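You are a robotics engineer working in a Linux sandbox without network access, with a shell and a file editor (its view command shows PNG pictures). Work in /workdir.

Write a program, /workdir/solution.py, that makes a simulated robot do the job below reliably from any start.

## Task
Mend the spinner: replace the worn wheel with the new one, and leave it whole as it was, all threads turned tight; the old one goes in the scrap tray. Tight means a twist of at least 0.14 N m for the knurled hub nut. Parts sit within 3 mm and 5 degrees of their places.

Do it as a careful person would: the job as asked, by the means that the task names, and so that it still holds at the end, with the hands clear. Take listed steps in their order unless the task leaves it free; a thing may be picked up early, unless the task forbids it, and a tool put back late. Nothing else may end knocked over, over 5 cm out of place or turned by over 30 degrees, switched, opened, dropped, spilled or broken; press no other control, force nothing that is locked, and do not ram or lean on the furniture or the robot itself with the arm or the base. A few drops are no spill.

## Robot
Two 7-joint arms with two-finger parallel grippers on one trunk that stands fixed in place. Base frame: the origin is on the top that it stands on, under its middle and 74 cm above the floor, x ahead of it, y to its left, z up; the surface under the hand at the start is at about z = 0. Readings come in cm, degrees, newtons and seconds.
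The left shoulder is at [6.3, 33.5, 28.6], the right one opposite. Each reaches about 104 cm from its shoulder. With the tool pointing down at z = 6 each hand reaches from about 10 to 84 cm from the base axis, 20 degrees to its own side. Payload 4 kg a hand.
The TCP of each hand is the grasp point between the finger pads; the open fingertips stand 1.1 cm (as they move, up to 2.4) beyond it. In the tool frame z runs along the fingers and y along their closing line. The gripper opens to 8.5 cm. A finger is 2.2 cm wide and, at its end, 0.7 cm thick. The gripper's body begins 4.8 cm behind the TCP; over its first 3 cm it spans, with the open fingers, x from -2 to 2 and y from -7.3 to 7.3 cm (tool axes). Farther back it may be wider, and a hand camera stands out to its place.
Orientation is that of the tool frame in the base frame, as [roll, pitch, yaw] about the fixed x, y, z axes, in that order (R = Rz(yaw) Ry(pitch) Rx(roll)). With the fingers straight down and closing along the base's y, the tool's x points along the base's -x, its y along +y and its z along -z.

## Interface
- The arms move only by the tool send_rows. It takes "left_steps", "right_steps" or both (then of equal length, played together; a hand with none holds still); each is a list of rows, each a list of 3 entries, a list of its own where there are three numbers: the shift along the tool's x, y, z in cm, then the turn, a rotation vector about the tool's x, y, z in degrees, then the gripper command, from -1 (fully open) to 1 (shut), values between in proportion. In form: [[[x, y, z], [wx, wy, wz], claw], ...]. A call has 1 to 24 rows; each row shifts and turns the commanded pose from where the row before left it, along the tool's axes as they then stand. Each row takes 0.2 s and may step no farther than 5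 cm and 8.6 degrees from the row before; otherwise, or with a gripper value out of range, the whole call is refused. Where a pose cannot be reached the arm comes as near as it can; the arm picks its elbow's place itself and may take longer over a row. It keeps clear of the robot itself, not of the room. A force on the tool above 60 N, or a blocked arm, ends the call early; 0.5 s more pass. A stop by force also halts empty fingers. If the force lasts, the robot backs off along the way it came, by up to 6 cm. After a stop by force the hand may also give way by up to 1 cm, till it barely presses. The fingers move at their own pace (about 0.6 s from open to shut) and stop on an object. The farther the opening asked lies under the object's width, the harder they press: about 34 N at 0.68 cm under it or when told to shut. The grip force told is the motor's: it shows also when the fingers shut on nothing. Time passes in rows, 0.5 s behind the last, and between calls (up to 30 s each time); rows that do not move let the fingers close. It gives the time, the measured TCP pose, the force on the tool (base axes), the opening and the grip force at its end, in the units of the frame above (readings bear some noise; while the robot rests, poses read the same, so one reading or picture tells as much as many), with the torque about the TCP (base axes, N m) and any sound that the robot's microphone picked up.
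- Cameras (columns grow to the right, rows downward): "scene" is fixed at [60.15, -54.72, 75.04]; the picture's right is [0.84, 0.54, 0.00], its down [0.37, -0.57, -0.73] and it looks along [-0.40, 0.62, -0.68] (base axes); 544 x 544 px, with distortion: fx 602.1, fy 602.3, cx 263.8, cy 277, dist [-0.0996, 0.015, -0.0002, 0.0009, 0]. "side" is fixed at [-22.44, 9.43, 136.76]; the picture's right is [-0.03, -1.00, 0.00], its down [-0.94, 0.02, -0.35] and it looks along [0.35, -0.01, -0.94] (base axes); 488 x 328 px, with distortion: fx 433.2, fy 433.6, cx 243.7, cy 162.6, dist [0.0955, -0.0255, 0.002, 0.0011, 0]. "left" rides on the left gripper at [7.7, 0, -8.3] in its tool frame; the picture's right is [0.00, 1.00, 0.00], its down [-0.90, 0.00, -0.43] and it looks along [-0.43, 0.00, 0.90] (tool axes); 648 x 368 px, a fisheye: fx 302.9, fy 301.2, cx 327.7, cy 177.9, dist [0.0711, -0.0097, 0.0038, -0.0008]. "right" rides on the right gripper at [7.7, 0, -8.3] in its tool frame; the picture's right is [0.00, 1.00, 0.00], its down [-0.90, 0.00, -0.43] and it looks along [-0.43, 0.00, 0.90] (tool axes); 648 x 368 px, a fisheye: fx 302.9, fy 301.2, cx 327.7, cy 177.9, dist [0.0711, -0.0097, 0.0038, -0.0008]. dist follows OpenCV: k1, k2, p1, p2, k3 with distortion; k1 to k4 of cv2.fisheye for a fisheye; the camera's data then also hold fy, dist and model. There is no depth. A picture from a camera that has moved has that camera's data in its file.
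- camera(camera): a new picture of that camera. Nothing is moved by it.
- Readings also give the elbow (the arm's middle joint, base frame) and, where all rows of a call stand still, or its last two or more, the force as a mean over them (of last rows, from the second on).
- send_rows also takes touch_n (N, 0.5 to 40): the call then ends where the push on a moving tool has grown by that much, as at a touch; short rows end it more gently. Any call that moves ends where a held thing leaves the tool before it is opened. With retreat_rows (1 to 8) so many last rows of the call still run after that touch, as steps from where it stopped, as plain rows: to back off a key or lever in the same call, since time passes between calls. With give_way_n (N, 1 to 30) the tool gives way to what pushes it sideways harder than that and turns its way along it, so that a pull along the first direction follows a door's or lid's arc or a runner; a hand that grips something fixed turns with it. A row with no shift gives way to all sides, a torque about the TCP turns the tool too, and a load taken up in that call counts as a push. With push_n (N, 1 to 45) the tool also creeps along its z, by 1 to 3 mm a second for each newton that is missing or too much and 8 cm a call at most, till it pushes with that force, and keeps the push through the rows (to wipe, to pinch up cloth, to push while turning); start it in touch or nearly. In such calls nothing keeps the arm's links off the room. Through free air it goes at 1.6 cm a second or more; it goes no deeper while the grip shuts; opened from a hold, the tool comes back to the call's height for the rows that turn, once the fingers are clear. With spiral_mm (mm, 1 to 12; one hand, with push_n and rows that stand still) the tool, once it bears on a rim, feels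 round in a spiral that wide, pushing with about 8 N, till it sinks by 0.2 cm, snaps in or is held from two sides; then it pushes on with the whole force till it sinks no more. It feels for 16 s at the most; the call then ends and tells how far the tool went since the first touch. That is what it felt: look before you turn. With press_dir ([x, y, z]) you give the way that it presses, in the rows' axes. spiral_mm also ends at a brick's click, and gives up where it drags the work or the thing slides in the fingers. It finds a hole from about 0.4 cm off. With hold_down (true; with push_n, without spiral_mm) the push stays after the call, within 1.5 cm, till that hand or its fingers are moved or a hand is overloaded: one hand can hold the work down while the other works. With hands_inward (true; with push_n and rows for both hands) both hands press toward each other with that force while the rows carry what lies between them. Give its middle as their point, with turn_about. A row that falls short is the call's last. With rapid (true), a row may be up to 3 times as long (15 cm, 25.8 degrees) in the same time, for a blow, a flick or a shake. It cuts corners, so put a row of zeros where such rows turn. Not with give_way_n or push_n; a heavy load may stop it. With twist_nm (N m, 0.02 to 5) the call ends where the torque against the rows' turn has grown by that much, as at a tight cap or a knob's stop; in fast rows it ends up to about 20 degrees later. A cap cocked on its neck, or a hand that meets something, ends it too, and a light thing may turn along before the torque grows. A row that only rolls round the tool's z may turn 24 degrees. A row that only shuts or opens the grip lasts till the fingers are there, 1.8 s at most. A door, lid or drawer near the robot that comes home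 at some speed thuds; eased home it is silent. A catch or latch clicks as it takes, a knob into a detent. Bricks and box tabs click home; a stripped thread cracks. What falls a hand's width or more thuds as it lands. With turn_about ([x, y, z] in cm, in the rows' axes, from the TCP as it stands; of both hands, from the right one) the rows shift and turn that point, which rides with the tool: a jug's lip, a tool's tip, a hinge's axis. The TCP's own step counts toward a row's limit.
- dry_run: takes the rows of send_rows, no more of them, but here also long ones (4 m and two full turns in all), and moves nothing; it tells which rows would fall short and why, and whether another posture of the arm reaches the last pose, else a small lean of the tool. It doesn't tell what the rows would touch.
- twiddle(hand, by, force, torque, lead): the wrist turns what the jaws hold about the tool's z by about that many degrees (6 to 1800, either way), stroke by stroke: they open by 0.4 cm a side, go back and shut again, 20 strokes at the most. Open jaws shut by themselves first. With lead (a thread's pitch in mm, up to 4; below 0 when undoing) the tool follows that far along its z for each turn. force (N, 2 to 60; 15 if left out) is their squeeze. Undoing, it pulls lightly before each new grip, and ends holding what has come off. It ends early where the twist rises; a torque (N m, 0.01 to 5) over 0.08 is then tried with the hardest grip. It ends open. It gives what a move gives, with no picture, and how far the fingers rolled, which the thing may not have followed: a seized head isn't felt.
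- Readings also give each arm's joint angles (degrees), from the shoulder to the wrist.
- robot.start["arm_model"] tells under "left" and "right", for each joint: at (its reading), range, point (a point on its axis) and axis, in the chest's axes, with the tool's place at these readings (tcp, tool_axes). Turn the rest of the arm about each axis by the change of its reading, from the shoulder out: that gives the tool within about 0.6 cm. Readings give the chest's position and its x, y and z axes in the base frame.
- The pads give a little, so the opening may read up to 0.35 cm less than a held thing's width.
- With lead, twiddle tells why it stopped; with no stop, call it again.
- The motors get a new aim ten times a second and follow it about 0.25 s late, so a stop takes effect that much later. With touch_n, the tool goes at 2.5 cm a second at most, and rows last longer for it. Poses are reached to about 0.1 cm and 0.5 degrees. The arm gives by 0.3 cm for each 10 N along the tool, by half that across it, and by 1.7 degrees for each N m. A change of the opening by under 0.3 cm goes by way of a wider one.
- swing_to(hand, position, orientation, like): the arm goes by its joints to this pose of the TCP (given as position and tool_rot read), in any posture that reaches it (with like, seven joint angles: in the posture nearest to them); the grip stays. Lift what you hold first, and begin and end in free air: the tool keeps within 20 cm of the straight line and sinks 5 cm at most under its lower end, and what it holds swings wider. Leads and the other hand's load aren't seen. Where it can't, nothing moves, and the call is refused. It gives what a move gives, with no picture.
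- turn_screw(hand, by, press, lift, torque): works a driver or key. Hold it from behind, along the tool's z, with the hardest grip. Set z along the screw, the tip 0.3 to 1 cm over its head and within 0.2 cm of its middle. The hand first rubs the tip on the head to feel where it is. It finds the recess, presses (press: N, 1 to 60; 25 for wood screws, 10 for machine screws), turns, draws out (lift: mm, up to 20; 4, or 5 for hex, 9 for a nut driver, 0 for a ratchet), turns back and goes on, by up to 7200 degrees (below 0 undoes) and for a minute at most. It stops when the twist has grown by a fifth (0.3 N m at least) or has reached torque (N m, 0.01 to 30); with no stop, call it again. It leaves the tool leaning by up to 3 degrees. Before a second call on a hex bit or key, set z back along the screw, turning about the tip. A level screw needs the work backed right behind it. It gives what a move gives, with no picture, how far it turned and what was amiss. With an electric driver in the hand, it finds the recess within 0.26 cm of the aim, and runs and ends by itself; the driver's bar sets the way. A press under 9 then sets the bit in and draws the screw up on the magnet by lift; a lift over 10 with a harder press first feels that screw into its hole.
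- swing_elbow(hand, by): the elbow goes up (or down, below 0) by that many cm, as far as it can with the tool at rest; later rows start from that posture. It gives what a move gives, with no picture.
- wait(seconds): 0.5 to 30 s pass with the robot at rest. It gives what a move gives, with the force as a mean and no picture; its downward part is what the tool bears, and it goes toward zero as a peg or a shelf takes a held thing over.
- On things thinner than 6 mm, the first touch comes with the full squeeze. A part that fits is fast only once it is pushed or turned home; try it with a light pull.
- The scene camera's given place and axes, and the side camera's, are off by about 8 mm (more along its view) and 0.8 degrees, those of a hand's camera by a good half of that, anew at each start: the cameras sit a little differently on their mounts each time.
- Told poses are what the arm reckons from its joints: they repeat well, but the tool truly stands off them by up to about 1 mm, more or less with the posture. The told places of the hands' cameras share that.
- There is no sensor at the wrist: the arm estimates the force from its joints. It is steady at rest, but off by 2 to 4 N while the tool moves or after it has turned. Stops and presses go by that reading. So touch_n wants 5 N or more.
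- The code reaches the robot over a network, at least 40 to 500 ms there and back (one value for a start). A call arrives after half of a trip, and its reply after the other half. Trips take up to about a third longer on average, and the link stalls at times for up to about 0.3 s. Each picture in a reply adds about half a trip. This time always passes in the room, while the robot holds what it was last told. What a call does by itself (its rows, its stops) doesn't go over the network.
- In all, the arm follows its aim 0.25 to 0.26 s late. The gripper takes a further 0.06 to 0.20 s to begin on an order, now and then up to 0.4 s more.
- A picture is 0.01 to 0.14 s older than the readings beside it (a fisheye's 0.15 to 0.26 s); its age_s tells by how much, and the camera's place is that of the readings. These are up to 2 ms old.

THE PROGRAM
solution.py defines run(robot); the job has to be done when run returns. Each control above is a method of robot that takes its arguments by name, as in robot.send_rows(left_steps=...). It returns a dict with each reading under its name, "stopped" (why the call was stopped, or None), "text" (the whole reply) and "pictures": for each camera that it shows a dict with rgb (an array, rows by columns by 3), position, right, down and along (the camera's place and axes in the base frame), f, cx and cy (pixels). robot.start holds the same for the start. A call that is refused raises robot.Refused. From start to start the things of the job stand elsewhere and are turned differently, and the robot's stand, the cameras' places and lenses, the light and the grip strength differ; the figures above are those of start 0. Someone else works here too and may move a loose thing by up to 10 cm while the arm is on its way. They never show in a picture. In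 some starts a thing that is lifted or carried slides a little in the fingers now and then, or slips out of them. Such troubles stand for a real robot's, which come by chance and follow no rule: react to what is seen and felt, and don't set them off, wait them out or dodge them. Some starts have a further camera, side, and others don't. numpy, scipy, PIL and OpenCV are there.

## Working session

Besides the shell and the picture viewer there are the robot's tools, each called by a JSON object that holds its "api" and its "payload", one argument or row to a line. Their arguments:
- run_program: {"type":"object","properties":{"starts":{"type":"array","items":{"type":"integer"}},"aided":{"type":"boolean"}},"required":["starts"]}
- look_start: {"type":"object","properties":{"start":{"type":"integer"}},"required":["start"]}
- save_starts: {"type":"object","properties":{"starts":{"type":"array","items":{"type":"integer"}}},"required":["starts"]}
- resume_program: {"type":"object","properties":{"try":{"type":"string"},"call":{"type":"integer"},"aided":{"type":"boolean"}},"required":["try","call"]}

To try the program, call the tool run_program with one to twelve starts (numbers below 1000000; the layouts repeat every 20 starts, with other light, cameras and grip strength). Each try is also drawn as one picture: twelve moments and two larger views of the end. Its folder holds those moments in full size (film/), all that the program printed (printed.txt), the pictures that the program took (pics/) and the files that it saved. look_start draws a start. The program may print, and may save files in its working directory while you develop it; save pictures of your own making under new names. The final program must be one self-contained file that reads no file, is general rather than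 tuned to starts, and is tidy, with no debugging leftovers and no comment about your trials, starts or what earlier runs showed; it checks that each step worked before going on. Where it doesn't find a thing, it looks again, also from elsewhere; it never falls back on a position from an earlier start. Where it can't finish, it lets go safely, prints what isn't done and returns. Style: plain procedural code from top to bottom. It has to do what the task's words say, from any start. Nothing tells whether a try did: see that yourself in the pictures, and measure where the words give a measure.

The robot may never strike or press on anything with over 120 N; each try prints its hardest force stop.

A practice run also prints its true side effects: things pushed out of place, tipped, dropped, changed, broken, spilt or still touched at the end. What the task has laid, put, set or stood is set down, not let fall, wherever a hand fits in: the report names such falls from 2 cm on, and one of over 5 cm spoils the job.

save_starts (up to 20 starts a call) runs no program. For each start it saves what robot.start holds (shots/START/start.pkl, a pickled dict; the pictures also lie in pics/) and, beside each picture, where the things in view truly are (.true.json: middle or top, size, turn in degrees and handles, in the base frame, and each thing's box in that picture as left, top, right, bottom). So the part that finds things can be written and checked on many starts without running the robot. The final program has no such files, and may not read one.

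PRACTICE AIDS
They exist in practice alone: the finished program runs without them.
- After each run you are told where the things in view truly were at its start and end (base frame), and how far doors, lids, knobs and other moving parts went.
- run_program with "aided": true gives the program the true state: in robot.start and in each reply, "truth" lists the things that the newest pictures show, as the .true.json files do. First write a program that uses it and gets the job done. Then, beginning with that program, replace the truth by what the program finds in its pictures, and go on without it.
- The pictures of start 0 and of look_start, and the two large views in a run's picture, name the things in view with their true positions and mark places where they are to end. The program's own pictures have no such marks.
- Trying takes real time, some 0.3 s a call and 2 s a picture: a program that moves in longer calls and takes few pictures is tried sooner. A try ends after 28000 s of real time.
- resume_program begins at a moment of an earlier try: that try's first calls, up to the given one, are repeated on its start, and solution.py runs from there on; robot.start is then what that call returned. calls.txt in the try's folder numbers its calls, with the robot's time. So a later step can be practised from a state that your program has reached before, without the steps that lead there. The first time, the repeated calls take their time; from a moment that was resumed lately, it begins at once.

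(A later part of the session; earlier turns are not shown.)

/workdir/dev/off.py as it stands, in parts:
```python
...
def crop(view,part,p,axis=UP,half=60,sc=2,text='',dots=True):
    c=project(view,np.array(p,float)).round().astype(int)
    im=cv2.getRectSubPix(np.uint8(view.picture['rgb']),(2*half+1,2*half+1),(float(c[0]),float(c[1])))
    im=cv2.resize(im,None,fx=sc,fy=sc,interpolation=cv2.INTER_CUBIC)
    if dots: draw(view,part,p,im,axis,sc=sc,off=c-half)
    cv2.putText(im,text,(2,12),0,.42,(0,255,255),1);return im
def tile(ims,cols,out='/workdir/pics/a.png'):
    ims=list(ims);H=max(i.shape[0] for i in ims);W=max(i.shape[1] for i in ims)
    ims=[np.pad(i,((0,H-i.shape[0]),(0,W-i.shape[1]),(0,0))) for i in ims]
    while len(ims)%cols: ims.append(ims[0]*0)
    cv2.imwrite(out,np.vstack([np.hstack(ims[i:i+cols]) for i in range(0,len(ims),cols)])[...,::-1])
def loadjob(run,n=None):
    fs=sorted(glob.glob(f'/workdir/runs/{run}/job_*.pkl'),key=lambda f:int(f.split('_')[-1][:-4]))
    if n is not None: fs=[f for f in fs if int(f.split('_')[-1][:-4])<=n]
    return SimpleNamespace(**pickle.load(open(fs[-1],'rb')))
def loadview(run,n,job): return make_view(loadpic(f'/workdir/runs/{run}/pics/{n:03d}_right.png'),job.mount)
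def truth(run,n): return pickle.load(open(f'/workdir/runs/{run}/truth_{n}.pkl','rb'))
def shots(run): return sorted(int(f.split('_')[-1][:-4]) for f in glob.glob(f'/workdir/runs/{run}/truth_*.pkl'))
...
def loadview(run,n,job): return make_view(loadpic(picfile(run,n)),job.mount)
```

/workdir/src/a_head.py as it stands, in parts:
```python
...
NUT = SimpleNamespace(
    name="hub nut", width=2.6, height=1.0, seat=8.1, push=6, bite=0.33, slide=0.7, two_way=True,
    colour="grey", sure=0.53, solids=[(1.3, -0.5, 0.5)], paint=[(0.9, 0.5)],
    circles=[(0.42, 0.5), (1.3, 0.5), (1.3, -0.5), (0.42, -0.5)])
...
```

```bash
cd /workdir && grep -n "screw_nut" runs/021_start15/log.txt; sed -n '/^ *>screw_nut/,$p' runs/021_start15/log.txt | head -90 | cut -c1-220
```

```text
162:    >unscrew_nut  [call 82]
579:    >screw_nut  [call 338]
    >screw_nut  [call 338]
      #339 rows15 {'push_n': 5} t788 [  26.91    7.06   10.18 -215.7    -0.3     0.4 ] F [-5.0, 0.3, 5.4] Tz -0.05 w 2.51 g 40 j7 -74.0 ez 62  
      #340 rows1  t789 [  26.91    7.06   10.21 -215.5    -0.5     0.5 ] F [-4.3, 1.1, -0.3] Tz -0.03 w 2.51 g 41 j7 -73.7 ez 62  
      #341 rows13  t793 [ 27.12   6.95  10.31 -23.8    0.1    0.  ] F [0.1, -0.6, -2.8] Tz -0.14 w 3.83 g 0 j7 57.8 ez 59  
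      #342 rows4  t794 [ 27.32   6.85   9.99 -24.1   -0.4   -0.1 ] F [0.7, 0.2, -1.5] Tz -0.25 w 3.83 g 0 j7 57.3 ez 59  
      #343 rows11  t798 [  26.71    6.86    9.99 -156.1    -0.3     0.1 ] F [-9.7, -2.0, 1.1] Tz 0.12 w 2.61 g 41 j7 -32.4 ez 64  
      #344 rows4  t799 [  26.69    6.89    9.99 -163.5    -0.1    -0.1 ] F [-9.4, -1.4, 0.8] Tz -0.14 w 2.61 g 41 j7 -38.4 ez 64  
      #345 rows1  t801 [  26.68    6.9    10.02 -163.6    -0.1    -0.2 ] F [-0.4, -0.1, -0.4] Tz -0.17 w 3.17 g 0 j7 -38.6 ez 64  
      #346 rows4  t802 [  26.68    6.91   10.01 -170.7    -0.1    -0.1 ] F [-8.9, 0.6, 2.2] Tz -0.18 w 2.61 g 41 j7 -44.4 ez 64  
      #347 rows1  t804 [  26.67    6.92   10.01 -170.7    -0.1    -0.1 ] F [0.2, 0.2, -0.1] Tz -0.2 w 3.17 g 0 j7 -44.4 ez 64  
      #348 rows4  t806 [  26.69    6.95   10.02 -178.4    -0.4     0.  ] F [-10.0, 0.6, 2.5] Tz -0.1 w 2.61 g 41 j7 -50.5 ez 63  
      #349 rows1  t807 [  26.69    6.99    9.99 -178.5    -0.4     0.  ] F [0.6, 0.1, 0.3] Tz -0.1 w 3.17 g 0 j7 -50.5 ez 63  
      #350 rows4  t809 [  26.7     7.01   10.   -185.8    -0.2    -0.2 ] F [-8.1, 1.7, 1.1] Tz -0.11 w 2.61 g 41 j7 -56.5 ez 63  
      #351 rows1  t811 [  26.7     7.02    9.99 -185.8    -0.2    -0.2 ] F [0.6, -0.2, 0.4] Tz -0.11 w 3.17 g 0 j7 -56.5 ez 63  
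      #352 rows4  t812 [  26.71    7.04   10.   -193.2    -0.4     0.1 ] F [-8.7, 1.6, 1.2] Tz -0.13 w 2.61 g 41 j7 -62.5 ez 63  
      #353 rows1  t814 [  26.7     7.04   10.   -193.2    -0.4     0.1 ] F [-0.5, -0.4, 0.5] Tz -0.17 w 3.17 g 0 j7 -62.6 ez 63  
      #354 rows4  t816 [  26.73    7.08   10.   -200.7    -0.3     0.  ] F [-9.0, 2.0, 0.0] Tz -0.34 w 2.61 g 41 j7 -68.7 ez 63  
      #355 rows1  t818 [  26.72    7.08   10.   -200.7    -0.3     0.  ] F [-0.9, -1.1, -0.2] Tz -0.26 w 3.17 g 0 j7 -68.7 ez 63  
      #356 rows4  t820 [  26.74    7.11   10.   -208.3    -0.5    -0.1 ] F [-7.7, 3.8, -0.1] Tz -0.03 w 2.61 g 42 j7 -74.6 ez 63  
      #357 rows1  t821 [  26.73    7.12   10.   -208.3    -0.5    -0.1 ] F [0.0, -0.2, -0.1] Tz -0.13 w 3.17 g 0 j7 -74.6 ez 63  
      #358 rows4  t823 [  26.75    7.14   10.01 -215.8    -0.3     0.  ] F [-8.8, 3.7, 0.3] Tz -0.08 w 2.61 g 42 j7 -80.9 ez 63  
      #359 rows1  t824 [  26.75    7.16   10.01 -215.7    -0.3    -0.  ] F [-1.1, -0.5, 0.0] Tz 0.0 w 3.17 g 0 j7 -80.9 ez 63  
      <borne_twist  = 0.050
      #360 rows14  t828 [ 27.28   6.86   9.95 -23.7   -0.4    0.3 ] F [1.0, -1.5, -1.2] Tz -0.13 w 3.76 g 0 j7 68.2 ez 62  
      #361 rows4  t830 [ 27.19   6.91  10.04 -24.    -0.4    0.3 ] F [1.1, -1.1, -1.8] Tz -0.26 w 3.76 g 0 j7 68.0 ez 62  
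      #362 rows11  t833 [  26.77    6.91   10.07 -156.2     0.1    -0.1 ] F [-4.4, -0.8, 0.9] Tz 0.14 w 2.57 g 40 j7 -31.6 ez 64  
      #363 rows4  t834 [  26.77    6.94   10.07 -163.8    -0.3    -0.2 ] F [-5.5, -2.2, 2.2] Tz -0.05 w 2.57 g 40 j7 -37.4 ez 64  
      #364 rows1  t836 [  26.77    6.95   10.12 -163.9    -0.3    -0.3 ] F [-0.4, -0.5, 1.7] Tz -0.02 w 3.23 g 0 j7 -37.6 ez 64  
      #365 rows4  t837 [  26.79    6.94   10.12 -170.9    -0.4    -0.1 ] F [-5.1, -0.6, 2.1] Tz 0.01 w 2.57 g 41 j7 -43.2 ez 64  
      #366 rows1  t840 [  26.78    6.95   10.11 -170.9    -0.4    -0.2 ] F [0.5, -0.5, 0.9] Tz -0.01 w 3.23 g 0 j7 -43.2 ez 64  
      #367 rows4  t841 [  26.8     6.96   10.11 -178.2    -0.1    -0.2 ] F [-6.1, -0.3, 1.0] Tz 0.04 w 2.57 g 41 j7 -49.4 ez 63  
      #368 rows1  t843 [  26.8     6.97   10.1  -178.2    -0.1    -0.2 ] F [-0.3, -0.9, 0.4] Tz 0.07 w 3.23 g 0 j7 -49.4 ez 64  
      #369 rows4  t845 [  26.8     6.99   10.1  -185.7     0.     -0.2 ] F [-6.3, 0.3, 1.1] Tz -0.1 w 2.57 g 40 j7 -55.6 ez 63  
      #370 rows1  t846 [  26.8     7.     10.09 -185.7     0.     -0.2 ] F [0.0, -0.6, 0.2] Tz -0.13 w 3.23 g 0 j7 -55.7 ez 63  
      #371 rows4  t848 [  26.82    7.01   10.07 -193.3    -0.2    -0.1 ] F [-5.7, 2.9, 1.7] Tz -0.1 w 2.51 g 41 j7 -61.7 ez 63  
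      #372 rows1  t849 [  26.82    7.01   10.06 -193.4    -0.2    -0.1 ] F [-0.4, 0.9, 1.1] Tz -0.14 w 3.23 g 0 j7 -61.7 ez 63  
      #373 rows4  t851 [  26.85    7.03   10.07 -201.     -0.3    -0.1 ] F [-5.4, 1.0, 0.8] Tz -0.17 w 2.51 g 41 j7 -67.7 ez 63  
      #374 rows1  t853 [  26.84    7.04   10.06 -201.     -0.3    -0.1 ] F [-0.9, -0.6, 0.3] Tz -0.16 w 3.23 g 0 j7 -67.8 ez 63  
      #375 rows4  t855 [  26.85    7.05   10.07 -208.4    -0.3    -0.4 ] F [-5.4, 0.3, 0.8] Tz -0.15 w 2.51 g 40 j7 -73.8 ez 63  
      #376 rows1  t856 [  26.84    7.05   10.06 -208.5    -0.3    -0.4 ] F [-0.7, -0.9, 0.5] Tz -0.19 w 3.23 g 0 j7 -73.8 ez 63  
      #377 rows4  t858 [  26.86    7.06   10.06 -215.9    -0.1    -0.3 ] F [-3.7, 0.6, 0.1] Tz -0.16 w 2.51 g 40 j7 -80.2 ez 63  
      #378 rows1  t859 [  26.85    7.07   10.06 -215.9    -0.1    -0.3 ] F [1.0, -1.1, 0.7] Tz -0.17 w 3.23 g 0 j7 -80.2 ez 63  
      <borne_twist  = 0.020
      #379 rows14  t863 [ 27.19   6.91  10.13 -23.9   -0.3    0.1 ] F [1.1, -0.5, -1.3] Tz -0.11 w 3.83 g 0 j7 72.1 ez 62  
      #380 rows4  t864 [ 27.13   6.93  10.09 -23.9    0.2    0.1 ] F [0.5, -1.2, 0.0] Tz -0.06 w 3.83 g 0 j7 72.5 ez 62  
      #381 rows11  t868 [  26.91    6.96   10.12 -156.1    -0.2    -0.1 ] F [-5.1, -1.2, 1.2] Tz -0.05 w 2.61 g 41 j7 -30.3 ez 64  
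      #382 rows4  t869 [  26.9     6.98   10.11 -163.6    -0.3    -0.1 ] F [-5.0, -2.0, 0.2] Tz -0.13 w 2.61 g 41 j7 -36.3 ez 64  
      #383 rows1  t870 [  26.9     7.01   10.12 -163.7    -0.2    -0.1 ] F [-0.4, -0.3, 0.8] Tz -0.18 w 3.17 g 0 j7 -36.5 ez 64  
      #384 rows4  t872 [  26.9     6.97   10.11 -171.     -0.2    -0.3 ] F [-2.7, 0.8, 0.5] Tz -0.15 w 2.57 g 41 j7 -42.3 ez 64  
      #385 rows1  t873 [  27.12    6.95   10.12 -171.     -0.2    -0.3 ] F [0.9, 0.0, 1.0] Tz -0.18 w 3.17 g 0 j7 -42.0 ez 63  
      #386 rows4  t875 [  27.11    6.97   10.19 -178.6    -0.4    -0.1 ] F [1.0, 0.8, 0.1] Tz -0.2 w 2.61 g 41 j7 -48.2 ez 63  
      #387 rows1  t876 [  27.11    6.96   10.18 -178.6    -0.3    -0.1 ] F [0.1, -1.1, 0.0] Tz -0.18 w 3.17 g 0 j7 -48.2 ez 63  
      #388 rows4  t878 [  27.08    6.97   10.19 -185.9    -0.2    -0.1 ] F [0.8, -1.2, 4.2] Tz -0.22 w 2.61 g 41 j7 -54.5 ez 63  
      #389 rows1  t879 [  27.07    6.96   10.18 -185.9    -0.2    -0.  ] F [1.0, -0.6, 1.8] Tz -0.17 w 3.17 g 0 j7 -54.5 ez 63  
      #390 rows4  t881 [  27.11    6.96   10.18 -193.2    -0.2    -0.1 ] F [-0.2, -0.5, 0.8] Tz 0.09 w 2.61 g 40 j7 -60.3 ez 63  
      #391 rows1  t882 [  27.12    6.96   10.18 -193.2    -0.2    -0.1 ] F [-0.4, -0.7, 0.9] Tz 0.06 w 3.17 g 0 j7 -60.3 ez 63  
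      #392 rows4  t884 [  27.13    6.96   10.18 -200.9    -0.2    -0.1 ] F [-0.4, -0.4, 0.9] Tz 0.09 w 2.61 g 41 j7 -66.5 ez 63  
      #393 rows1  t885 [  27.13    6.96   10.18 -200.9    -0.2    -0.1 ] F [-0.4, -0.4, 0.8] Tz 0.11 w 3.17 g 0 j7 -66.5 ez 63  
      #394 rows4  t886 [  27.12    6.96   10.18 -208.3    -0.2    -0.1 ] F [-0.7, -0.2, 0.2] Tz -0.04 w 2.61 g 41 j7 -72.5 ez 63  
      #395 rows1  t888 [  27.12    6.96   10.17 -208.3    -0.2    -0.1 ] F [-0.4, -0.3, 0.2] Tz 0.03 w 3.17 g 0 j7 -72.5 ez 63  
      #396 rows4  t890 [  27.12    6.94   10.18 -216.     -0.2    -0.1 ] F [0.0, -0.2, 0.0] Tz -0.05 w 2.61 g 41 j7 -78.8 ez 63  
      #397 rows1  t891 [  27.12    6.94   10.18 -216.     -0.2    -0.1 ] F [0.2, 0.0, -0.2] Tz -0.04 w 3.17 g 0 j7 -78.8 ez 63  
      <borne_twist  = 0.040
      #398 rows14  t894 [ 27.14   6.98  10.13 -23.6    0.    -0.  ] F [1.1, -0.6, -2.2] Tz -0.21 w 3.76 g 0 j7 73.5 ez 62  
      #399 rows4  t896 [ 27.1    6.96  10.17 -23.9    0.    -0.  ] F [1.2, -0.9, -1.4] Tz -0.16 w 3.76 g 0 j7 73.3 ez 62  
      #400 rows11  t899 [  26.91    6.98   10.16 -156.1    -0.3    -0.1 ] F [-3.3, -1.0, 1.1] Tz -0.11 w 2.57 g 41 j7 -30.4 ez 64  
      #401 rows4  t900 [  26.9     7.     10.16 -163.9    -0.3     0.  ] F [-3.0, -1.5, 1.8] Tz -0.01 w 2.57 g 41 j7 -36.7 ez 64  
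      #402 rows1  t902 [  27.08    6.96   10.18 -163.4    -0.3    -0.  ] F [-0.2, -0.3, 0.6] Tz -0.02 w 3.23 g 0 j7 -36.2 ez 64  
      #403 rows4  t904 [  27.03    7.     10.2  -170.9     0.      0.3 ] F [0.5, 0.1, 0.5] Tz -0.03 w 2.51 g 41 j7 -42.8 ez 63  
      #404 rows1  t904 [  27.03    7.     10.19 -170.8    -0.      0.3 ] F [0.4, 0.0, 0.6] Tz -0.05 w 3.23 g 0 j7 -42.8 ez 63  
      #405 rows4  t906 [  27.06    7.     10.18 -178.6     0.      0.2 ] F [-0.3, -0.5, 0.6] Tz -0.07 w 2.51 g 41 j7 -49.0 ez 63  
      #406 rows1  t907 [  27.06    7.     10.18 -178.6     0.      0.2 ] F [-0.4, -0.3, 0.4] Tz -0.1 w 3.23 g 0 j7 -49.0 ez 63  
      #407 rows4  t909 [  27.08    7.01   10.18 -185.7     0.      0.2 ] F [-0.1, -0.7, 1.2] Tz -0.03 w 2.51 g 41 j7 -54.7 ez 63  
      #408 rows1  t910 [  27.08    7.     10.18 -185.7     0.      0.2 ] F [0.2, -0.7, 1.1] Tz -0.02 w 3.23 g 0 j7 -54.7 ez 63  
      #409 rows4  t912 [  27.08    7.01   10.18 -193.1     0.      0.2 ] F [-0.9, -0.5, 0.1] Tz 0.02 w 2.51 g 41 j7 -60.7 ez 63  
      #410 rows1  t913 [  27.08    7.01   10.18 -193.6     0.      0.2 ] F [-0.2, -0.6, -0.2] Tz -0.01 w 3.23 g 0 j7 -61.1 ez 63  
      #411 rows4  t915 [  27.08    7.     10.18 -200.9    -0.1     0.1 ] F [-0.3, -0.1, 1.1] Tz -0.07 w 2.51 g 41 j7 -66.9 ez 63  
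      #412 rows1  t916 [  27.09    6.99   10.18 -200.8    -0.1     0.1 ] F [-0.1, -0.3, 0.9] Tz -0.03 w 3.23 g 0 j7 -66.9 ez 63  
      #413 rows4  t917 [  27.08    7.     10.18 -208.5    -0.1     0.1 ] F [0.1, 0.3, 1.5] Tz 0.05 w 2.51 g 41 j7 -73.0 ez 63  
      #414 rows1  t918 [  27.08    7.     10.18 -208.5    -0.1     0.1 ] F [0.1, 0.2, 1.8] Tz 0.05 w 3.23 g 0 j7 -73.0 ez 63  
      #415 rows4  t920 [  27.06    7.     10.18 -215.6    -0.2     0.1 ] F [-0.6, -0.9, 0.5] Tz -0.02 w 2.51 g 40 j7 -78.8 ez 63  
      #416 rows1  t922 [  27.06    7.     10.18 -216.1    -0.2     0.1 ] F [0.0, -0.4, -0.2] Tz -0.07 w 3.23 g 0 j7 -79.2 ez 63  
      <borne_twist  = 0.020
      #417 rows14  t925 [ 27.03   6.95  10.14 -23.6    0.     0.1 ] F [-1.0, -0.7, -1.0] Tz -0.27 w 3.83 g 0 j7 73.5 ez 62  
      #418 rows4  t927 [ 27.03   6.95  10.15 -23.8    0.     0.1 ] F [-1.0, -1.3, -0.6] Tz -0.26 w 3.83 g 0 j7 73.3 ez 62  
      #419 rows11  t930 [  26.96    6.97   10.16 -156.2    -0.1    -0.1 ] F [-2.5, -0.3, 0.3] Tz -0.13 w 2.61 g 41 j7 -30.6 ez 64  
      #420 rows4  t931 [  26.95    6.99   10.16 -163.7    -0.3     0.  ] F [-3.4, -1.1, 1.3] Tz -0.12 w 2.61 g 40 j7 -36.7 ez 64  
      #421 rows1  t932 [  27.03    7.01   10.16 -163.5    -0.2     0.  ] F [-0.1, 0.1, 0.2] Tz -0.09 w 3.17 g 0 j7 -36.6 ez 64  
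      #422 rows4  t934 [  27.03    7.02   10.15 -170.8    -0.2    -0.  ] F [-0.7, 0.4, 0.6] Tz -0.07 w 2.61 g 41 j7 -42.4 ez 63  
      #423 rows1  t935 [  27.03    7.02   10.14 -170.8    -0.2    -0.  ] F [-0.7, 0.3, 0.3] Tz -0.08 w 3.17 g 0 j7 -42.4 ez 63  
```

```bash
cd /workdir && dev/lg 021_start15 312 340 nut; dev/lg 021_start15 80 190 nut | cut -c1-170
```

```text
#312 rows10 [17.08 8.93 6.39 -134.9 0.2 0] Fz1.3 w 3.33
#313 cam nut [27.1,19.0,0.5] y13 t180
fit [0 0 1] = ([17.06 8.93 0.95] 0.867) err [-0.04 -0.07 0.05]
#314 rows4 [17.09 8.94 6.41 -134.9 0.2 0] Fz1.4 w 3.33
#315 rows7 T [17.05 8.89 3.52 -135 0.2 0] Fz-1.4 w 3.33
#316 rows1 [17.05 8.9 3.56 -135 0.2 0] Fz-0.8 w 2.15
>mount bush 
#317 rows16 [27.02 6.94 13.55 -120.2 -0.1 -0] Fz-1.7 w 2.15
>lower_onto_axle bush 
#318 cam nut [27.1,19.0,0.5] y13 t180
INHAND lower_onto_axle brass axle bush [0.08 0.04 0.04] tilt 0
#319 rows19 T [26.98 6.9 11.19 -120.2 -0.1 -0] Fz1.0 w 2.15 TOUCH
#320 rows9 T [26.99 6.9 11.19 -120.2 -0.1 -0] Fz0.1 w 2.15 TOUCH
#321 rows2 {'push_n': 8,'spiral_mm': 4} [26.95 6.93 9.36 -120.3 0.2 0.1] Fz-0.4 w 2.11 stopped in row 2 (right hand): it sank and bears again,or is held from two sides {'the right tool went 
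#322 rows2 T [26.95 6.94 9.35 -120.3 0.2 0.1] Fz0.5 w 2.11 TOUCH
#323 rows3 {'push_n': 8} [26.96 6.95 9.35 -120.3 0.2 0.1] Fz8.7 w 2.11
#324 cam nut [27.1,19.0,0.5] y13 t180
INHAND let_go brass axle bush [0.03 0 0.04] tilt 0
#325 rows1 [26.97 6.95 9.34 -120.3 0.2 0.1] Fz-0.1 w 3.33
#326 rows5 [26.96 6.94 11.76 -120.3 0.2 0.1] Fz0.4 w 3.33
>felt_on_axle bush 
#327 rows4 [27.11 6.99 11.76 -120.3 0.2 0.1] Fz0.4 w 1.32
#328 rows8 T [27.08 6.95 10.03 -120.3 0.2 0.1] Fz0.2 w 1.32 TOUCH
<felt_on_axle = True
>bring hub nut mount 
>take hub nut 0 
choose [27.07 18.93 2.56 -120 0 0]
#330 rows10 [26.96 18.93 4.44 -120.3 -0.1 -0] Fz0.9 w 3.8
#331 cam nut [27.1,19.0,0.5] y13 t180
fit [0 0 1] = ([27.05 18.92 0.5] 0.598) err [-0.05 -0.08 0]
#332 rows4 [26.98 18.91 4.56 -119.8 -0.1 0] Fz0.2 w 3.8
#333 rows6 T [27.03 18.88 2.56 -119.8 -0.1 0] Fz0.3 w 3.8
#334 rows1 [27.03 18.88 2.56 -119.8 -0.1 0] Fz0.7 w 2.51
>mount hub nut 
#335 rows22 [27.13 6.95 12.76 -23.7 0 -0.1] Fz-0.7 w 2.51
>lower_onto_axle hub nut 
#336 cam nut [27.0,7.0,10.7] y110 t180
INHAND lower_onto_axle knurled hub nut [0.09 -0 0] tilt 180
#337 rows9 T [27.15 7 10.69 -23.8 0 -0.1] Fz-1.2 w 2.51
#338 rows3 {'push_n': 6} [27.15 6.98 10.18 -23.8 0 -0.1] Fz5.7 w 2.51
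>screw_nut 
#339 rows15 {'push_n': 5} [26.91 7.06 10.18 -215.7 -0.3 0.4] Fz5.4 w 2.51
#340 rows1 [26.91 7.06 10.21 -215.5 -0.5 0.5] Fz-0.3 w 2.51
choose [25.72 -4.99 14 -210 0 0]
#81 rows17 [25.73 -4.99 14 -210 0 -0.1] Fz1.2 w 8.51
#82 cam nut [27.0,7.0,8.1] y-90 t0
fit [-0.02 -0.06 1] = ([24.08 -3.92 1.01] 0.607) err [0.08 -0.02 -0.09]
fit [0.02 0.06 -1] = ([24.28 -3.65 1.01] 0.444) err [0.28 0.25 -0.09]
fit [-0.02 -0.06 1] = ([24.07 -3.97 1.01] 0.631) err [0.07 -0.07 -0.09]
fit [0.02 0.06 -1] = ([23.8 -4.19 1.01] 0.283) err [-0.2 -0.29 -0.09]
fit [-0.02 -0.06 1] = ([24.07 -3.99 1.01] 0.560) err [0.07 -0.09 -0.09]
fit [0.02 0.06 -1] = ([23.8 -3.97 1.01] 0.220) err [-0.2 -0.07 -0.09]
<look_round = (0.616 [24.08 -3.93 1.01] [0 0 1])
>bring hub nut park 
>take hub nut 0 
>unscrew_nut 
#83 rows9 [27.07 7.01 12.21 -216.2 -0 -0.2] Fz0.9 w 3.76
#84 rows6 T [27.08 6.93 10.12 -216.2 0 -0.1] Fz-0.1 w 3.76
#85 rows15 [26.84 7.06 10.19 -23.4 0.2 0.2] Fz-1.6 w 2.57
#86 rows1 [26.84 7.05 10.19 -23.4 0.2 0.3] Fz-6.5 w 2.57
#87 rows13 [27.05 6.98 10.43 -216 0.1 -0.2] Fz-2.3 w 3.83
#88 rows4 [27.07 6.97 10.15 -215.7 0.1 -0.2] Fz-0.6 w 3.83
#89 rows15 [26.89 7.05 10.26 -23.3 0.4 0.3] Fz-2.0 w 2.51
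#90 rows1 [26.89 7.05 10.26 -23.3 0.4 0.3] Fz-6.3 w 2.51
#91 rows14 [27.03 6.98 10.49 -216 -0.2 0] Fz-1.2 w 3.83
#92 rows4 [27.03 6.95 10.26 -216.1 -0.2 0] Fz-0.2 w 3.83
#93 rows15 [26.9 7.04 10.45 -23.7 0.4 0.1] Fz-0.5 w 2.61
#94 rows1 [26.9 7.05 10.46 -23.7 0.4 0] Fz-4.9 w 2.61
#95 rows13 [27.02 7.01 10.63 -216.3 -0.1 0] Fz-2.4 w 3.76
#96 rows4 [27.07 7 10.44 -216 -0.1 0.2] Fz-0.4 w 3.76
#97 rows15 [26.88 7.06 10.48 -23.6 0.1 0.1] Fz-0.6 w 2.51
#98 rows1 [26.89 7.06 10.48 -23.6 0.2 0] Fz-6.9 w 2.51
#99 rows13 [27.09 6.98 10.63 -216.1 -0.1 0.1] Fz-1.1 w 3.83
#100 rows4 [27.02 6.89 10.43 -216 -0.1 0.1] Fz-1.4 w 3.83
#101 rows15 [26.82 7.06 10.5 -23.4 0.1 0.1] Fz-0.1 w 2.57
#102 rows1 [26.82 7.06 10.51 -23.4 0.1 0.1] Fz-6.8 w 2.57
#103 rows14 [27.02 6.97 10.71 -216.3 -0.2 0] Fz-2.2 w 3.89
#104 rows4 [27 6.95 10.48 -216 -0.2 -0] Fz-1.2 w 3.89
#105 rows15 [26.9 7.04 10.58 -23.5 0 0] Fz-1.3 w 2.57
#106 rows1 [26.9 7.04 10.59 -23.5 0 -0.1] Fz-5.3 w 2.57
#107 rows14 [27.03 6.98 10.73 -216.3 0.2 -0.3] Fz-0.9 w 3.83
#108 rows4 [27.04 6.99 10.62 -215.9 0.2 -0.3] Fz-0.7 w 3.83
#109 rows15 [26.88 7.03 10.58 -23.4 0.1 0.3] Fz-2.1 w 2.51
#110 rows1 [26.88 7.03 10.58 -23.4 0.1 0.3] Fz-6.8 w 2.51
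#111 rows14 [27.02 6.96 10.81 -216 -0.1 -0.1] Fz-1.3 w 3.83
#112 rows4 [27.09 6.96 10.63 -215.7 0 -0.1] Fz-1.1 w 3.83
#113 rows15 [26.86 7.06 10.61 -23.7 0.1 -0] Fz-2.9 w 2.61
#114 rows1 [26.87 7.06 10.61 -23.7 0.1 -0.1] Fz-7.1 w 2.61
#115 rows14 [27.02 6.92 10.81 -216.4 0 0] Fz-2.0 w 3.76
#116 rows4 [27.04 6.99 10.71 -216 0 -0] Fz-1.4 w 3.76
#117 rows15 [26.89 7.05 10.68 -23.8 0.3 -0.1] Fz-2.2 w 2.51
#118 rows1 [26.89 7.05 10.68 -23.8 0.3 -0] Fz-6.1 w 2.51
#119 rows14 [27.02 6.96 10.86 -216.1 0.3 -0] Fz-1.8 w 3.8
#120 rows4 [27.04 6.96 10.71 -216.1 0.1 -0] Fz-1.3 w 3.8
#121 rows15 [26.83 7.07 10.79 -23.8 0 -0] Fz-0.5 w 2.61
#122 rows1 [26.83 7.07 10.79 -23.8 0 -0] Fz-7.6 w 2.61
#123 rows13 [27.04 6.96 10.95 -216.6 0.2 -0] Fz-1.3 w 3.76
#124 rows4 [27.03 6.97 10.84 -216.2 0.2 0] Fz0.1 w 3.76
#125 rows15 [26.89 7.05 10.79 -23.8 0 -0] Fz-3.3 w 2.57
#126 rows1 [26.89 7.05 10.79 -23.8 0 -0] Fz-7.2 w 2.57
#127 rows13 [27.01 7.02 11.07 -216.1 -0.1 -0] Fz-1.3 w 3.83
#128 rows4 [27.02 6.97 10.84 -215.8 -0.1 0] Fz-1.3 w 3.83
#129 rows15 [26.94 7.06 10.88 -23.6 0.3 -0.3] Fz-1.2 w 2.51
#130 rows1 [26.92 7.04 11.04 -23.6 0.3 -0.3] Fz-2.3 w 2.51
#131 rows3 T [27.02 6.97 11.53 -24 0.1 -0.3] Fz-1.8 w 2.51
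#132 rows1 [27.02 6.97 11.51 -24 0.1 -0.3] Fz-2.0 w 2.51
#133 rows5 [27.02 6.99 11.93 -24 0.1 -0.3] Fz-2.3 w 2.51
>park hub nut 
choose [27.01 19.02 2.49 -120 0.05 0]
#135 rows19 [27.04 10.26 14 -120.1 2.3 -0.2] Fz0.9 w 2.51
INJECT
#136 rows3 [27.04 10.27 13.99 -120.1 2.3 -0.2] Fz1.4 w 8.51
#137 rows1 [27.04 10.26 13.98 -120.1 2.3 -0.2] Fz1.4 w 0.0
#138 rows1 [27.03 10.26 13.98 -120.1 2.3 -0.2] Fz1.4 w 0.59
#139 rows1 [27.03 10.26 13.98 -120.1 2.3 -0.2] Fz1.2 w 0.59
>search hub nut 
>felt_on_axle hub nut 
#140 rows4 [27.1 6.94 14.04 -120.1 0.2 0.2] Fz0.1 w 1.29
#141 rows12 T [27.06 7 10.5 -120.1 0.1 0.2] Fz1.2 w 1.29
<felt_on_axle = False
>look_round hub nut [27.06 10.31 12.03] 22 
choose [25.33 11.31 14 -30 0 0]
#143 rows17 [25.26 11.3 13.94 -29.7 -0.2 0] Fz-0.8 w 8.48
#144 cam nut [27.3,11.2,1.5] y35 t180
choose [28.06 12.04 14 -120 0 0]
#146 rows17 [28.08 12.06 13.98 -120 -0.2 -0.2] Fz-0.2 w 8.48
#147 cam nut [27.3,11.2,1.5] y35 t180
choose [28.79 9.31 14 -210 0 0]
#149 rows17 [28.82 9.3 13.99 -210 -0.3 0.1] Fz-0.5 w 8.48
#150 cam nut [27.3,11.2,1.5] y35 t180
<look_round = (0.688 [27.37 11.18 1.69] [0 0 1])
>take hub nut 0 
choose [27.37 11.18 3.75 -90 0 0]
#152 rows22 [27.37 11.21 8.73 -89.9 -0.1 0.2] Fz-0.5 w 3.8
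#153 cam nut [27.3,11.2,1.5] y35 t180
fit [0 0 1] = ([27.25 11.25 1.69] 0.684) err [-0.05 0.05 0.19]
#154 rows4 [27.29 11.29 8.75 -90 -0.1 0.2] Fz0.0 w 3.8
#155 rows13 T [27.26 11.22 3.8 -89.9 -0.2 0.2] Fz0.5 w 3.8
#156 rows1 [27.29 11.22 3.85 -90 0.1 -0.2] Fz0.4 w 2.61
>park hub nut 
choose [26.99 18.98 2.66 -120 -0.05 0]
#158 rows15 [27.08 17.83 14.05 -119.8 -20.9 -0.1] Fz-0.2 w 2.61
INJECT
#159 rows3 [27.09 17.83 14.05 -119.8 -20.9 -0.1] Fz0.1 w 8.51 {'heard': 'thud'}
#160 rows1 [27.09 17.83 14.04 -119.8 -20.9 -0.1] Fz0.2 w 0.0
#161 rows1 [27.09 17.83 14.03 -119.8 -20.9 -0.1] Fz0.0 w 0.59
#162 rows1 [27.09 17.83 14.03 -119.8 -20.9 -0.1] Fz0.2 w 0.59
>search hub nut 
>look_round hub nut [26.71 17.19 12.02] 22 
choose [24.98 18.19 14 -30 0 0]
#164 rows17 [24.96 18.14 14.06 -30.1 0.3 0.1] Fz-1.1 w 8.51
#165 cam nut [24.4,15.8,0.5] y13 t180
choose [27.71 18.92 14 -120 0 0]
#167 rows17 [27.72 18.87 14.01 -120.2 -0.2 0] Fz1.0 w 8.51
#168 cam nut [24.4,15.8,0.5] y13 t180
choose [28.45 16.19 14 -210 0 0]
#170 rows17 [28.46 16.15 14.03 -210.1 -0.1 0.2] Fz0.5 w 8.51
#171 cam nut [24.4,15.8,0.5] y13 t180
<look_round = (0.699 [24.51 15.71 0.55] [0 0 1])
>take hub nut 0 
choose [24.51 15.71 2.61 -120 0 0]
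#173 rows19 [24.54 15.77 4.65 -120.3 0.1 0.2] Fz0.7 w 3.83
#174 cam nut [24.4,15.8,0.5] y13 t180
fit [0 0 1] = ([24.38 15.75 0.55] 0.630) err [-0.02 -0.05 0.05]
#175 rows4 [24.41 15.79 4.65 -119.8 0.1 0.2] Fz0.7 w 3.83
#176 rows6 T [24.39 15.74 2.58 -119.8 0.1 0.2] Fz-0.4 w 3.83
#177 rows1 [24.4 15.75 2.61 -119.8 0.1 0.2] Fz0.2 w 2.51
>park hub nut 
choose [27 19.01 2.56 -120 0.05 0]
#179 rows10 [27.03 18.96 5.52 -119.8 0.1 0.2] Fz-0.7 w 2.51
#180 rows5 T [27.02 18.99 3.25 -119.8 0.1 0.2] Fz-1.3 w 2.51
#181 rows11 T [27.04 19 2.6 -119.8 0.1 0.2] Fz2.0 w 2.51 TOUCH
#182 cam nut [27.1,19.0,0.5] y13 t180
INHAND let_go knurled hub nut [0.04 0.04 0.04] tilt 180
#183 rows1 [27.05 19.01 2.61 -119.8 0.1 -0.3] Fz0.6 w 3.83
#184 rows5 [27.03 18.95 4.64 -119.8 0.2 -0.3] Fz-0.6 w 3.83
#185 cam nut [27.1,19.0,0.5] y13 t180
fit [0 0 1] = ([27.07 18.93 0.5] 0.595) err [-0.03 -0.07 0]
>bring bush park 
>take bush 0 
choose [27.04 6.97 9.37 -120 0 0]
#187 rows11 [27 6.98 12.2 -120.3 0 0.1] Fz2.1 w 3.33
#188 rows8 T [27.02 6.97 9.38 -120.3 0 0.1] Fz-0.7 w 3.33
#189 rows1 [26.98 6.99 9.4 -120.3 0 0.1] Fz-0.6 w 2.11
#190 rows13 [26.98 7.01 13.11 -120.3 0 0.1] Fz-2.6 w 2.11
>park bush 
```

```bash
cd /workdir && cat > dev/t31.py <<'E'
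exec(open('/workdir/dev/off.py').read())
ims=[]
for run,ns in (('021_start15',(153,174,185,331,165,168)),('021_start17',None),('021_start25',(89,92,95,113,116,119))):
    k=0
    for n in shots(run):
        T=truth(run,n).get('knurled hub nut')
        if not T or (ns and n not in ns and run!='021_start25'): continue
        job=loadjob(run,n);v=loadview(run,n,job);c=np.array(T['centre'],float)
        d=np.linalg.norm(v.eye-c)
        if d>26 or k>=6 or c[2]>3: continue
        k+=1
        h=int(700/d)
        ims.append(cv2.resize(crop(v,NUT,c,half=h,sc=4,text=f'{run[-2:]} {n} t{T["tilt"]} y{T["yaw"]}',dots=False),(260,260)))
tile(ims,6)
E
python dev/t31.py
```

```text
(no output)
```

View /workdir/pics/a.png

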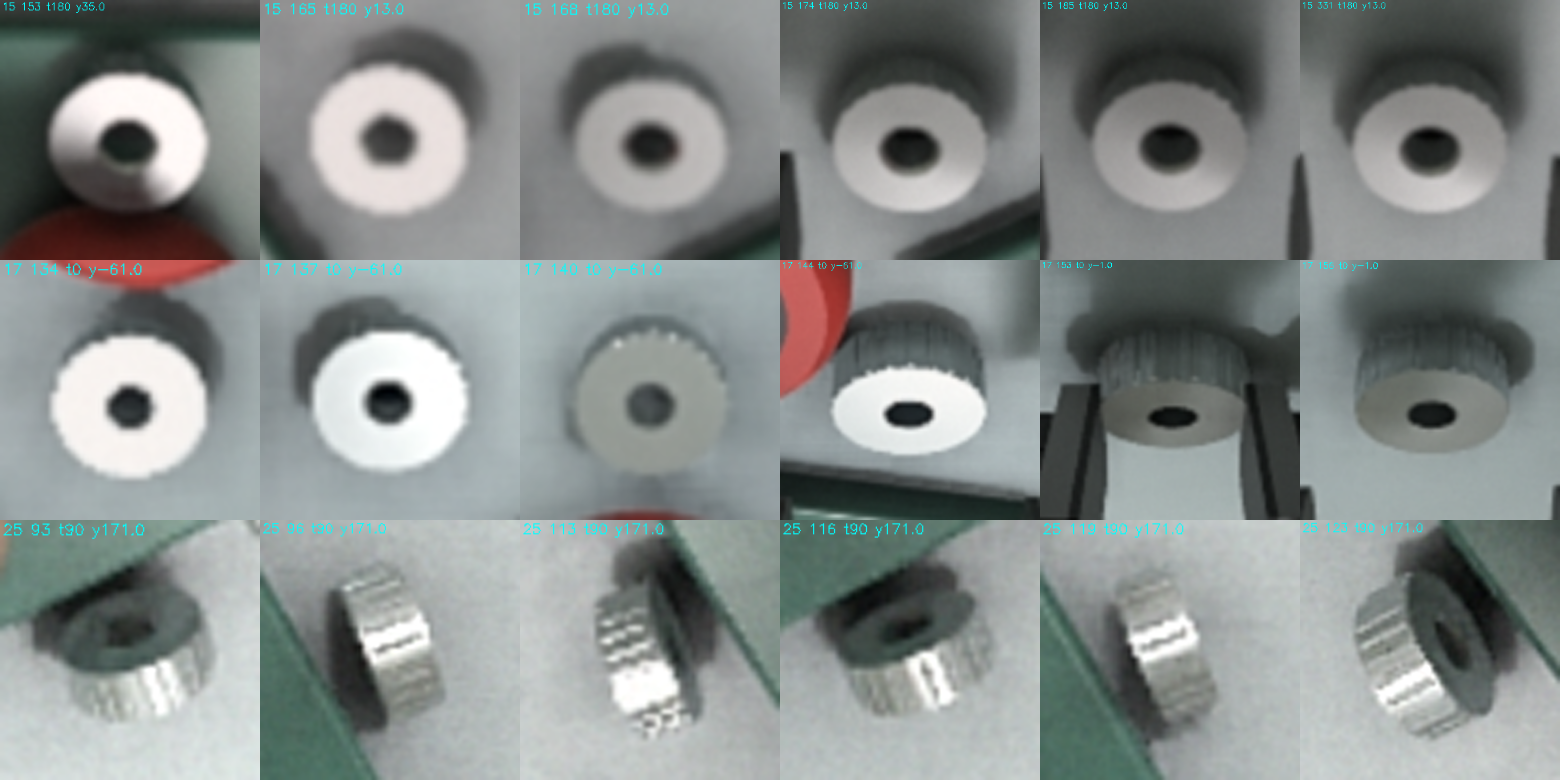

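```bash
cd /workdir && grep -h REFUSED runs/021*/log.txt | sort | uniq -c | sed 's/#[0-9]*//' | cut -c1-250 | sort | uniq -c | head -5; dev/lg 021_start14 236 312 | cut -c1-200; grep -o "tray \[[^]]*\] y[-0-9]*" runs/021_start14/log.txt | uniq -c
```

```text
      1       1        swing_to REFUSED it found no way there; nothing moved
     18       1      swing_to REFUSED it found no way there; nothing moved
      1       2      swing_to REFUSED it found no way there; nothing moved
choose [28.62 10.42 14 -210 0 0]
#237 rows17 [28.65 10.41 13.99 -210 0.2 -0.2] Fz0.4 w 8.51
#238 cam new [13.3,23.9,1.0] y47 t0 | bush [16.0,13.0,0.9] y-140 t0 | nut [19.0,-9.0,0.5] y-41 t0 | cap [25.6,15.8,1.1] y28 t0 | worn [26.9,11.4,1.0] y-58 t0
<look_round = (0.867 [26.97 11.44 1.13] [0 0 1])
choose [27.44 -24.68 2.74 -150 -15 0]
>take worn wheel -15.000 
choose [26.94 11.48 2.47 -60 -15 0]
#241 rows24 [26.94 11.43 5.71 -60.1 -15.1 -0.1] Fz0.1 w 6.81
#242 rows2 [26.96 11.45 5.46 -60.1 -15 -0.1] Fz0.1 w 6.81
#243 cam new [13.3,23.9,1.0] y47 t0 | bush [16.0,13.0,0.9] y-140 t0 | nut [19.0,-9.0,0.5] y-41 t0 | cap [25.6,15.8,1.1] y28 t0 | worn [26.9,11.4,1.0] y-58 t0
fit [0 0 1] = ([26.9 11.4 1.13] 0.850) err [-0 -0 0.13]
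#244 rows4 [26.9 11.4 5.47 -60.1 -15 -0.1] Fz0.2 w 6.81
#245 rows8 T [26.91 11.47 2.48 -60.1 -15 -0.1] Fz-0.9 w 6.81
#246 rows1 [26.9 11.46 2.48 -60.1 -15 0] Fz-0.5 w 5.59
>scrap worn wheel 
choose [27.44 -24.67 2.75 -150 -15 0]
#248 rows24 [27.43 -22.79 13.94 -119.7 0 0.1] Fz-0.2 w 5.59
#249 rows9 [27.5 -22.7 14.05 -120 14.7 0] Fz-0.2 w 5.59 {'right hand out of reach,approached as far as the arm can': 'row 3 (row 3: joint 4 at its end (1 is at the shoulder); short by 0.0 cm
INJECT
#250 rows3 [27.51 -22.7 14.05 -120 14.7 0] Fz0.0 w 8.51 {'heard': 'thud'}
#251 rows1 [27.51 -22.7 14.04 -120 14.7 0] Fz0.2 w 0.0
#252 rows1 [27.51 -22.7 14.04 -120 14.7 0] Fz-0.3 w 0.59
#253 rows1 [27.51 -22.7 14.04 -120 14.7 0] Fz-0.3 w 0.59
>search worn wheel 
>look_round worn wheel [27.82 -22.16 12.84] 22 
choose [26.09 -21.16 14 -30 0 0]
#255 rows17 [26.12 -21.19 13.96 -30.1 0.3 0.1] Fz-2.5 w 8.51
#256 cam new [13.3,23.9,1.0] y47 t0 | bush [16.0,13.0,0.9] y-140 t0 | nut [19.0,-9.0,0.5] y-41 t0 | cap [25.6,15.8,1.1] y28 t0 | worn [29.4,-21.0,1.4] y-108 t0
choose [28.82 -20.43 14 -120 0 0]
#258 rows17 [28.84 -20.41 13.95 -119.7 0.1 -0.1] Fz0.5 w 8.51
#259 cam new [13.3,23.9,1.0] y47 t0 | bush [16.0,13.0,0.9] y-140 t0 | nut [19.0,-9.0,0.5] y-41 t0 | cap [25.6,15.8,1.1] y28 t0 | worn [29.4,-21.0,1.4] y-108 t0
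choose [29.55 -23.16 14 -210 0 0]
#261 rows17 [29.53 -23.18 13.99 -209.7 0.1 -0.2] Fz1.7 w 8.51
#262 cam new [13.3,23.9,1.0] y47 t0 | nut [19.0,-9.0,0.5] y-41 t0 | cap [25.6,15.8,1.1] y28 t0 | worn [29.4,-21.0,1.4] y-108 t0
<look_round = (0.794 [29.43 -20.96 1.51] [0 0 1])
choose [27.44 -24.68 2.74 -150 -15 0]
>take worn wheel -15.000 
choose [29.46 -20.93 2.85 -135 -15 0]
#265 rows17 [29.41 -20.98 5.83 -135.2 -15.1 -0] Fz1.4 w 6.85
#266 cam new [13.3,23.9,1.0] y47 t0 | nut [19.0,-9.0,0.5] y-41 t0 | cap [25.6,15.8,1.1] y28 t0 | worn [29.4,-21.0,1.4] y-108 t0
fit [0 0 1] = ([29.47 -21.12 1.51] 0.762) err [0.07 -0.12 0.11]
#267 rows4 [29.51 -21.09 5.84 -135.2 -15.1 -0] Fz0.7 w 6.85
#268 rows8 T [29.51 -21.11 4.34 -135.2 -15.1 0.1] Fz1.9 w 6.85 TOUCH
#269 rows4 T [29.6 -21.13 4.21 -135.2 -15.1 -0] Fz-1.0 w 6.85 TOUCH
#270 rows4 T [29.54 -21.04 3.71 -135.2 -15.1 -0] Fz1.4 w 6.85 TOUCH
#271 rows3 T [29.54 -21.04 3.71 -135.2 -15.1 -0] Fz0.4 w 6.85 TOUCH
#272 rows5 [29.46 -20.99 5.8 -134.7 -15 0.1] Fz-1.3 w 6.85
choose [27.44 -24.68 2.74 -150 -15 0]
>take worn wheel -15.000 
choose [29.48 -21.07 2.85 -105 -15 0]
#275 rows13 [29.4 -21.1 5.85 -105.1 -14.9 0.1] Fz-1.4 w 6.85
#276 cam new [13.3,23.9,1.0] y47 t0 | nut [19.0,-9.0,0.5] y-41 t0 | cap [25.6,15.8,1.1] y28 t0 | worn [29.7,-20.9,1.4] y-107 t0
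fit [0 0 1] = ([29.69 -21.01 1.51] 0.829) err [-0.01 -0.11 0.11]
#277 rows4 [29.68 -20.94 5.77 -105.1 -14.9 0.1] Fz-1.2 w 6.85
#278 rows8 T [29.76 -20.96 4.27 -105.1 -14.9 0.1] Fz1.0 w 6.85 TOUCH
#279 rows4 T [29.77 -20.96 4.02 -105.1 -14.9 0.1] Fz-0.1 w 6.85 TOUCH
#280 rows3 T [29.8 -20.9 3.83 -105.1 -14.9 0.1] Fz1.4 w 6.85 TOUCH
#281 rows3 T [29.72 -21.03 2.8 -105.1 -15 -0] Fz-0.9 w 6.85
#282 rows1 [29.74 -21 2.94 -105.1 -14.9 0.2] Fz2.0 w 5.88
>scrap worn wheel 
choose [27.42 -24.69 2.83 -150 -14.9 0]
#284 rows13 [27.32 -24.79 5.81 -149.9 -15.1 0.3] Fz-2.1 w 5.88
#285 rows4 T [27.37 -24.71 4.03 -149.9 -15 0.3] Fz-1.5 w 5.88
#286 rows16 T [27.37 -24.78 2.93 -149.8 -15 0.1] Fz0.5 w 5.88 TOUCH
#287 cam new [13.3,23.9,1.0] y47 t0 | nut [19.0,-9.0,0.5] y-41 t0 | cap [25.6,15.8,1.1] y28 t0 | worn [27.2,-24.7,1.4] y-149 t1
INHAND let_go worn wheel [-0.06 -0.16 0.11] tilt 1
#288 rows1 [27.37 -24.78 2.92 -149.8 -15 0.1] Fz0.8 w 6.85
#289 rows5 [27.33 -24.75 5.93 -149.8 -15 0.1] Fz-1.4 w 6.85
#290 cam new [13.3,23.9,1.0] y47 t0 | nut [19.0,-9.0,0.5] y-41 t0 | cap [25.6,15.8,1.1] y28 t0 | worn [27.2,-24.7,1.4] y-149 t0
fit [0 0 1] = ([27.22 -24.8 1.4] 0.798) err [0.02 -0.1 0]
#291 rows7 [27.31 -24.83 30.01 -149.9 -14.8 0.2] Fz-1.0 w 6.85
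#292 swing_to {'hand': 'right'} [33.51 -0 38.19 0 24.9 -0.1] Fz-5.2 w 6.85
#293 rows1 [33.52 -0 38.18 0 24.9 -0.1] Fz-4.7 w 0.0
#294 cam new [13.3,23.9,1.0] y47 t0 | bush [16.0,13.0,0.9] y-140 t0 | nut [19.0,-9.0,0.5] y-41 t0 | cap [25.6,15.8,1.1] y28 t0 | worn [27.2,-24.7,1.4] y-149 t0
<find_rectangle scrap tray = scrap tray@[23.58 -23.36]
<fit () worn wheel (23.583 -23.358 1.400) 5 = ([27.54 -24.73 1.4] 0.711) err [0.34 -0.03 0]
>bring new wheel mount 
>take new wheel 0 
choose [13.38 23.98 2.34 -195 -15 0]
#296 rows24 [14.93 22.13 16.05 -179.6 -11.8 0.2] Fz0.5 w 6.81
#297 rows8 [13.27 24.1 5.41 -194.8 -15.2 -0.2] Fz-1.0 w 6.81
#298 cam new [13.3,23.9,1.0] y47 t0 | bush [16.0,13.0,0.9] y-140 t0 | cap [25.6,15.8,1.1] y28 t0 | worn [27.2,-24.7,1.4] y-149 t0
fit [0 0 1] = ([13.19 23.93 1] 0.894) err [-0.11 0.03 0]
#299 rows4 [13.3 23.94 5.48 -194.7 -15.2 -0.3] Fz-0.4 w 6.81
#300 rows8 T [13.21 23.95 2.34 -195.2 -15.2 -0.2] Fz-0.6 w 6.81
#301 rows1 [13.2 23.94 2.32 -195.2 -15.2 -0.1] Fz0.2 w 5.55
>park new wheel 
choose [22 21 2.32 -120 -15.1 0]
#303 rows24 [21.92 21 5.32 -120.3 -15.1 0.1] Fz-0.1 w 5.55
#304 rows4 T [21.94 20.97 3.53 -120.3 -15.1 0.1] Fz-0.3 w 5.55
#305 rows16 T [21.94 20.97 2.33 -120.3 -15.1 0] Fz-1.0 w 5.55 TOUCH
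#306 cam new [22.0,21.0,1.0] y121 t0 | bush [16.0,13.0,0.9] y-140 t0 | cap [25.6,15.8,1.1] y28 t0 | worn [27.2,-24.7,1.4] y-149 t0
INHAND let_go new wheel [0.06 0.04 -0.01] tilt 0
#307 rows1 [21.93 20.97 2.32 -120.3 -15.1 0] Fz-1.3 w 6.85
#308 rows6 [21.96 20.95 5.33 -120.3 -15.1 0] Fz-1.6 w 6.85
#309 cam new [22.0,21.0,1.0] y121 t0 | bush [16.0,13.0,0.9] y-140 t0 | cap [25.6,15.8,1.1] y28 t0 | worn [27.2,-24.7,1.4] y-149 t0
fit [0 0 1] = ([21.92 20.86 1] 0.950) err [-0.08 -0.14 0]
>take new wheel 0 
choose [21.92 20.86 2.31 -120 0 0]
#311 rows11 [21.92 20.89 5.31 -120 -0.3 0.2] Fz-0.8 w 6.85
#312 cam new [22.0,21.0,1.0] y121 t0 | bush [16.0,13.0,0.9] y-140 t0 | cap [25.6,15.8,1.1] y28 t0 | worn [27.2,-24.7,1.4] y-149 t0
fit [0 0 1] = ([21.94 20.84 1] 0.984) err [-0.06 -0.16 0]
     38 tray [27.0, -25.0, 1.3] y-90
      4 tray [27.0, -24.9, 1.3] y-90
      1 tray [27.3, -24.8, 1.3] y-90
     19 tray [23.2, -23.6, 1.3] y-150
```

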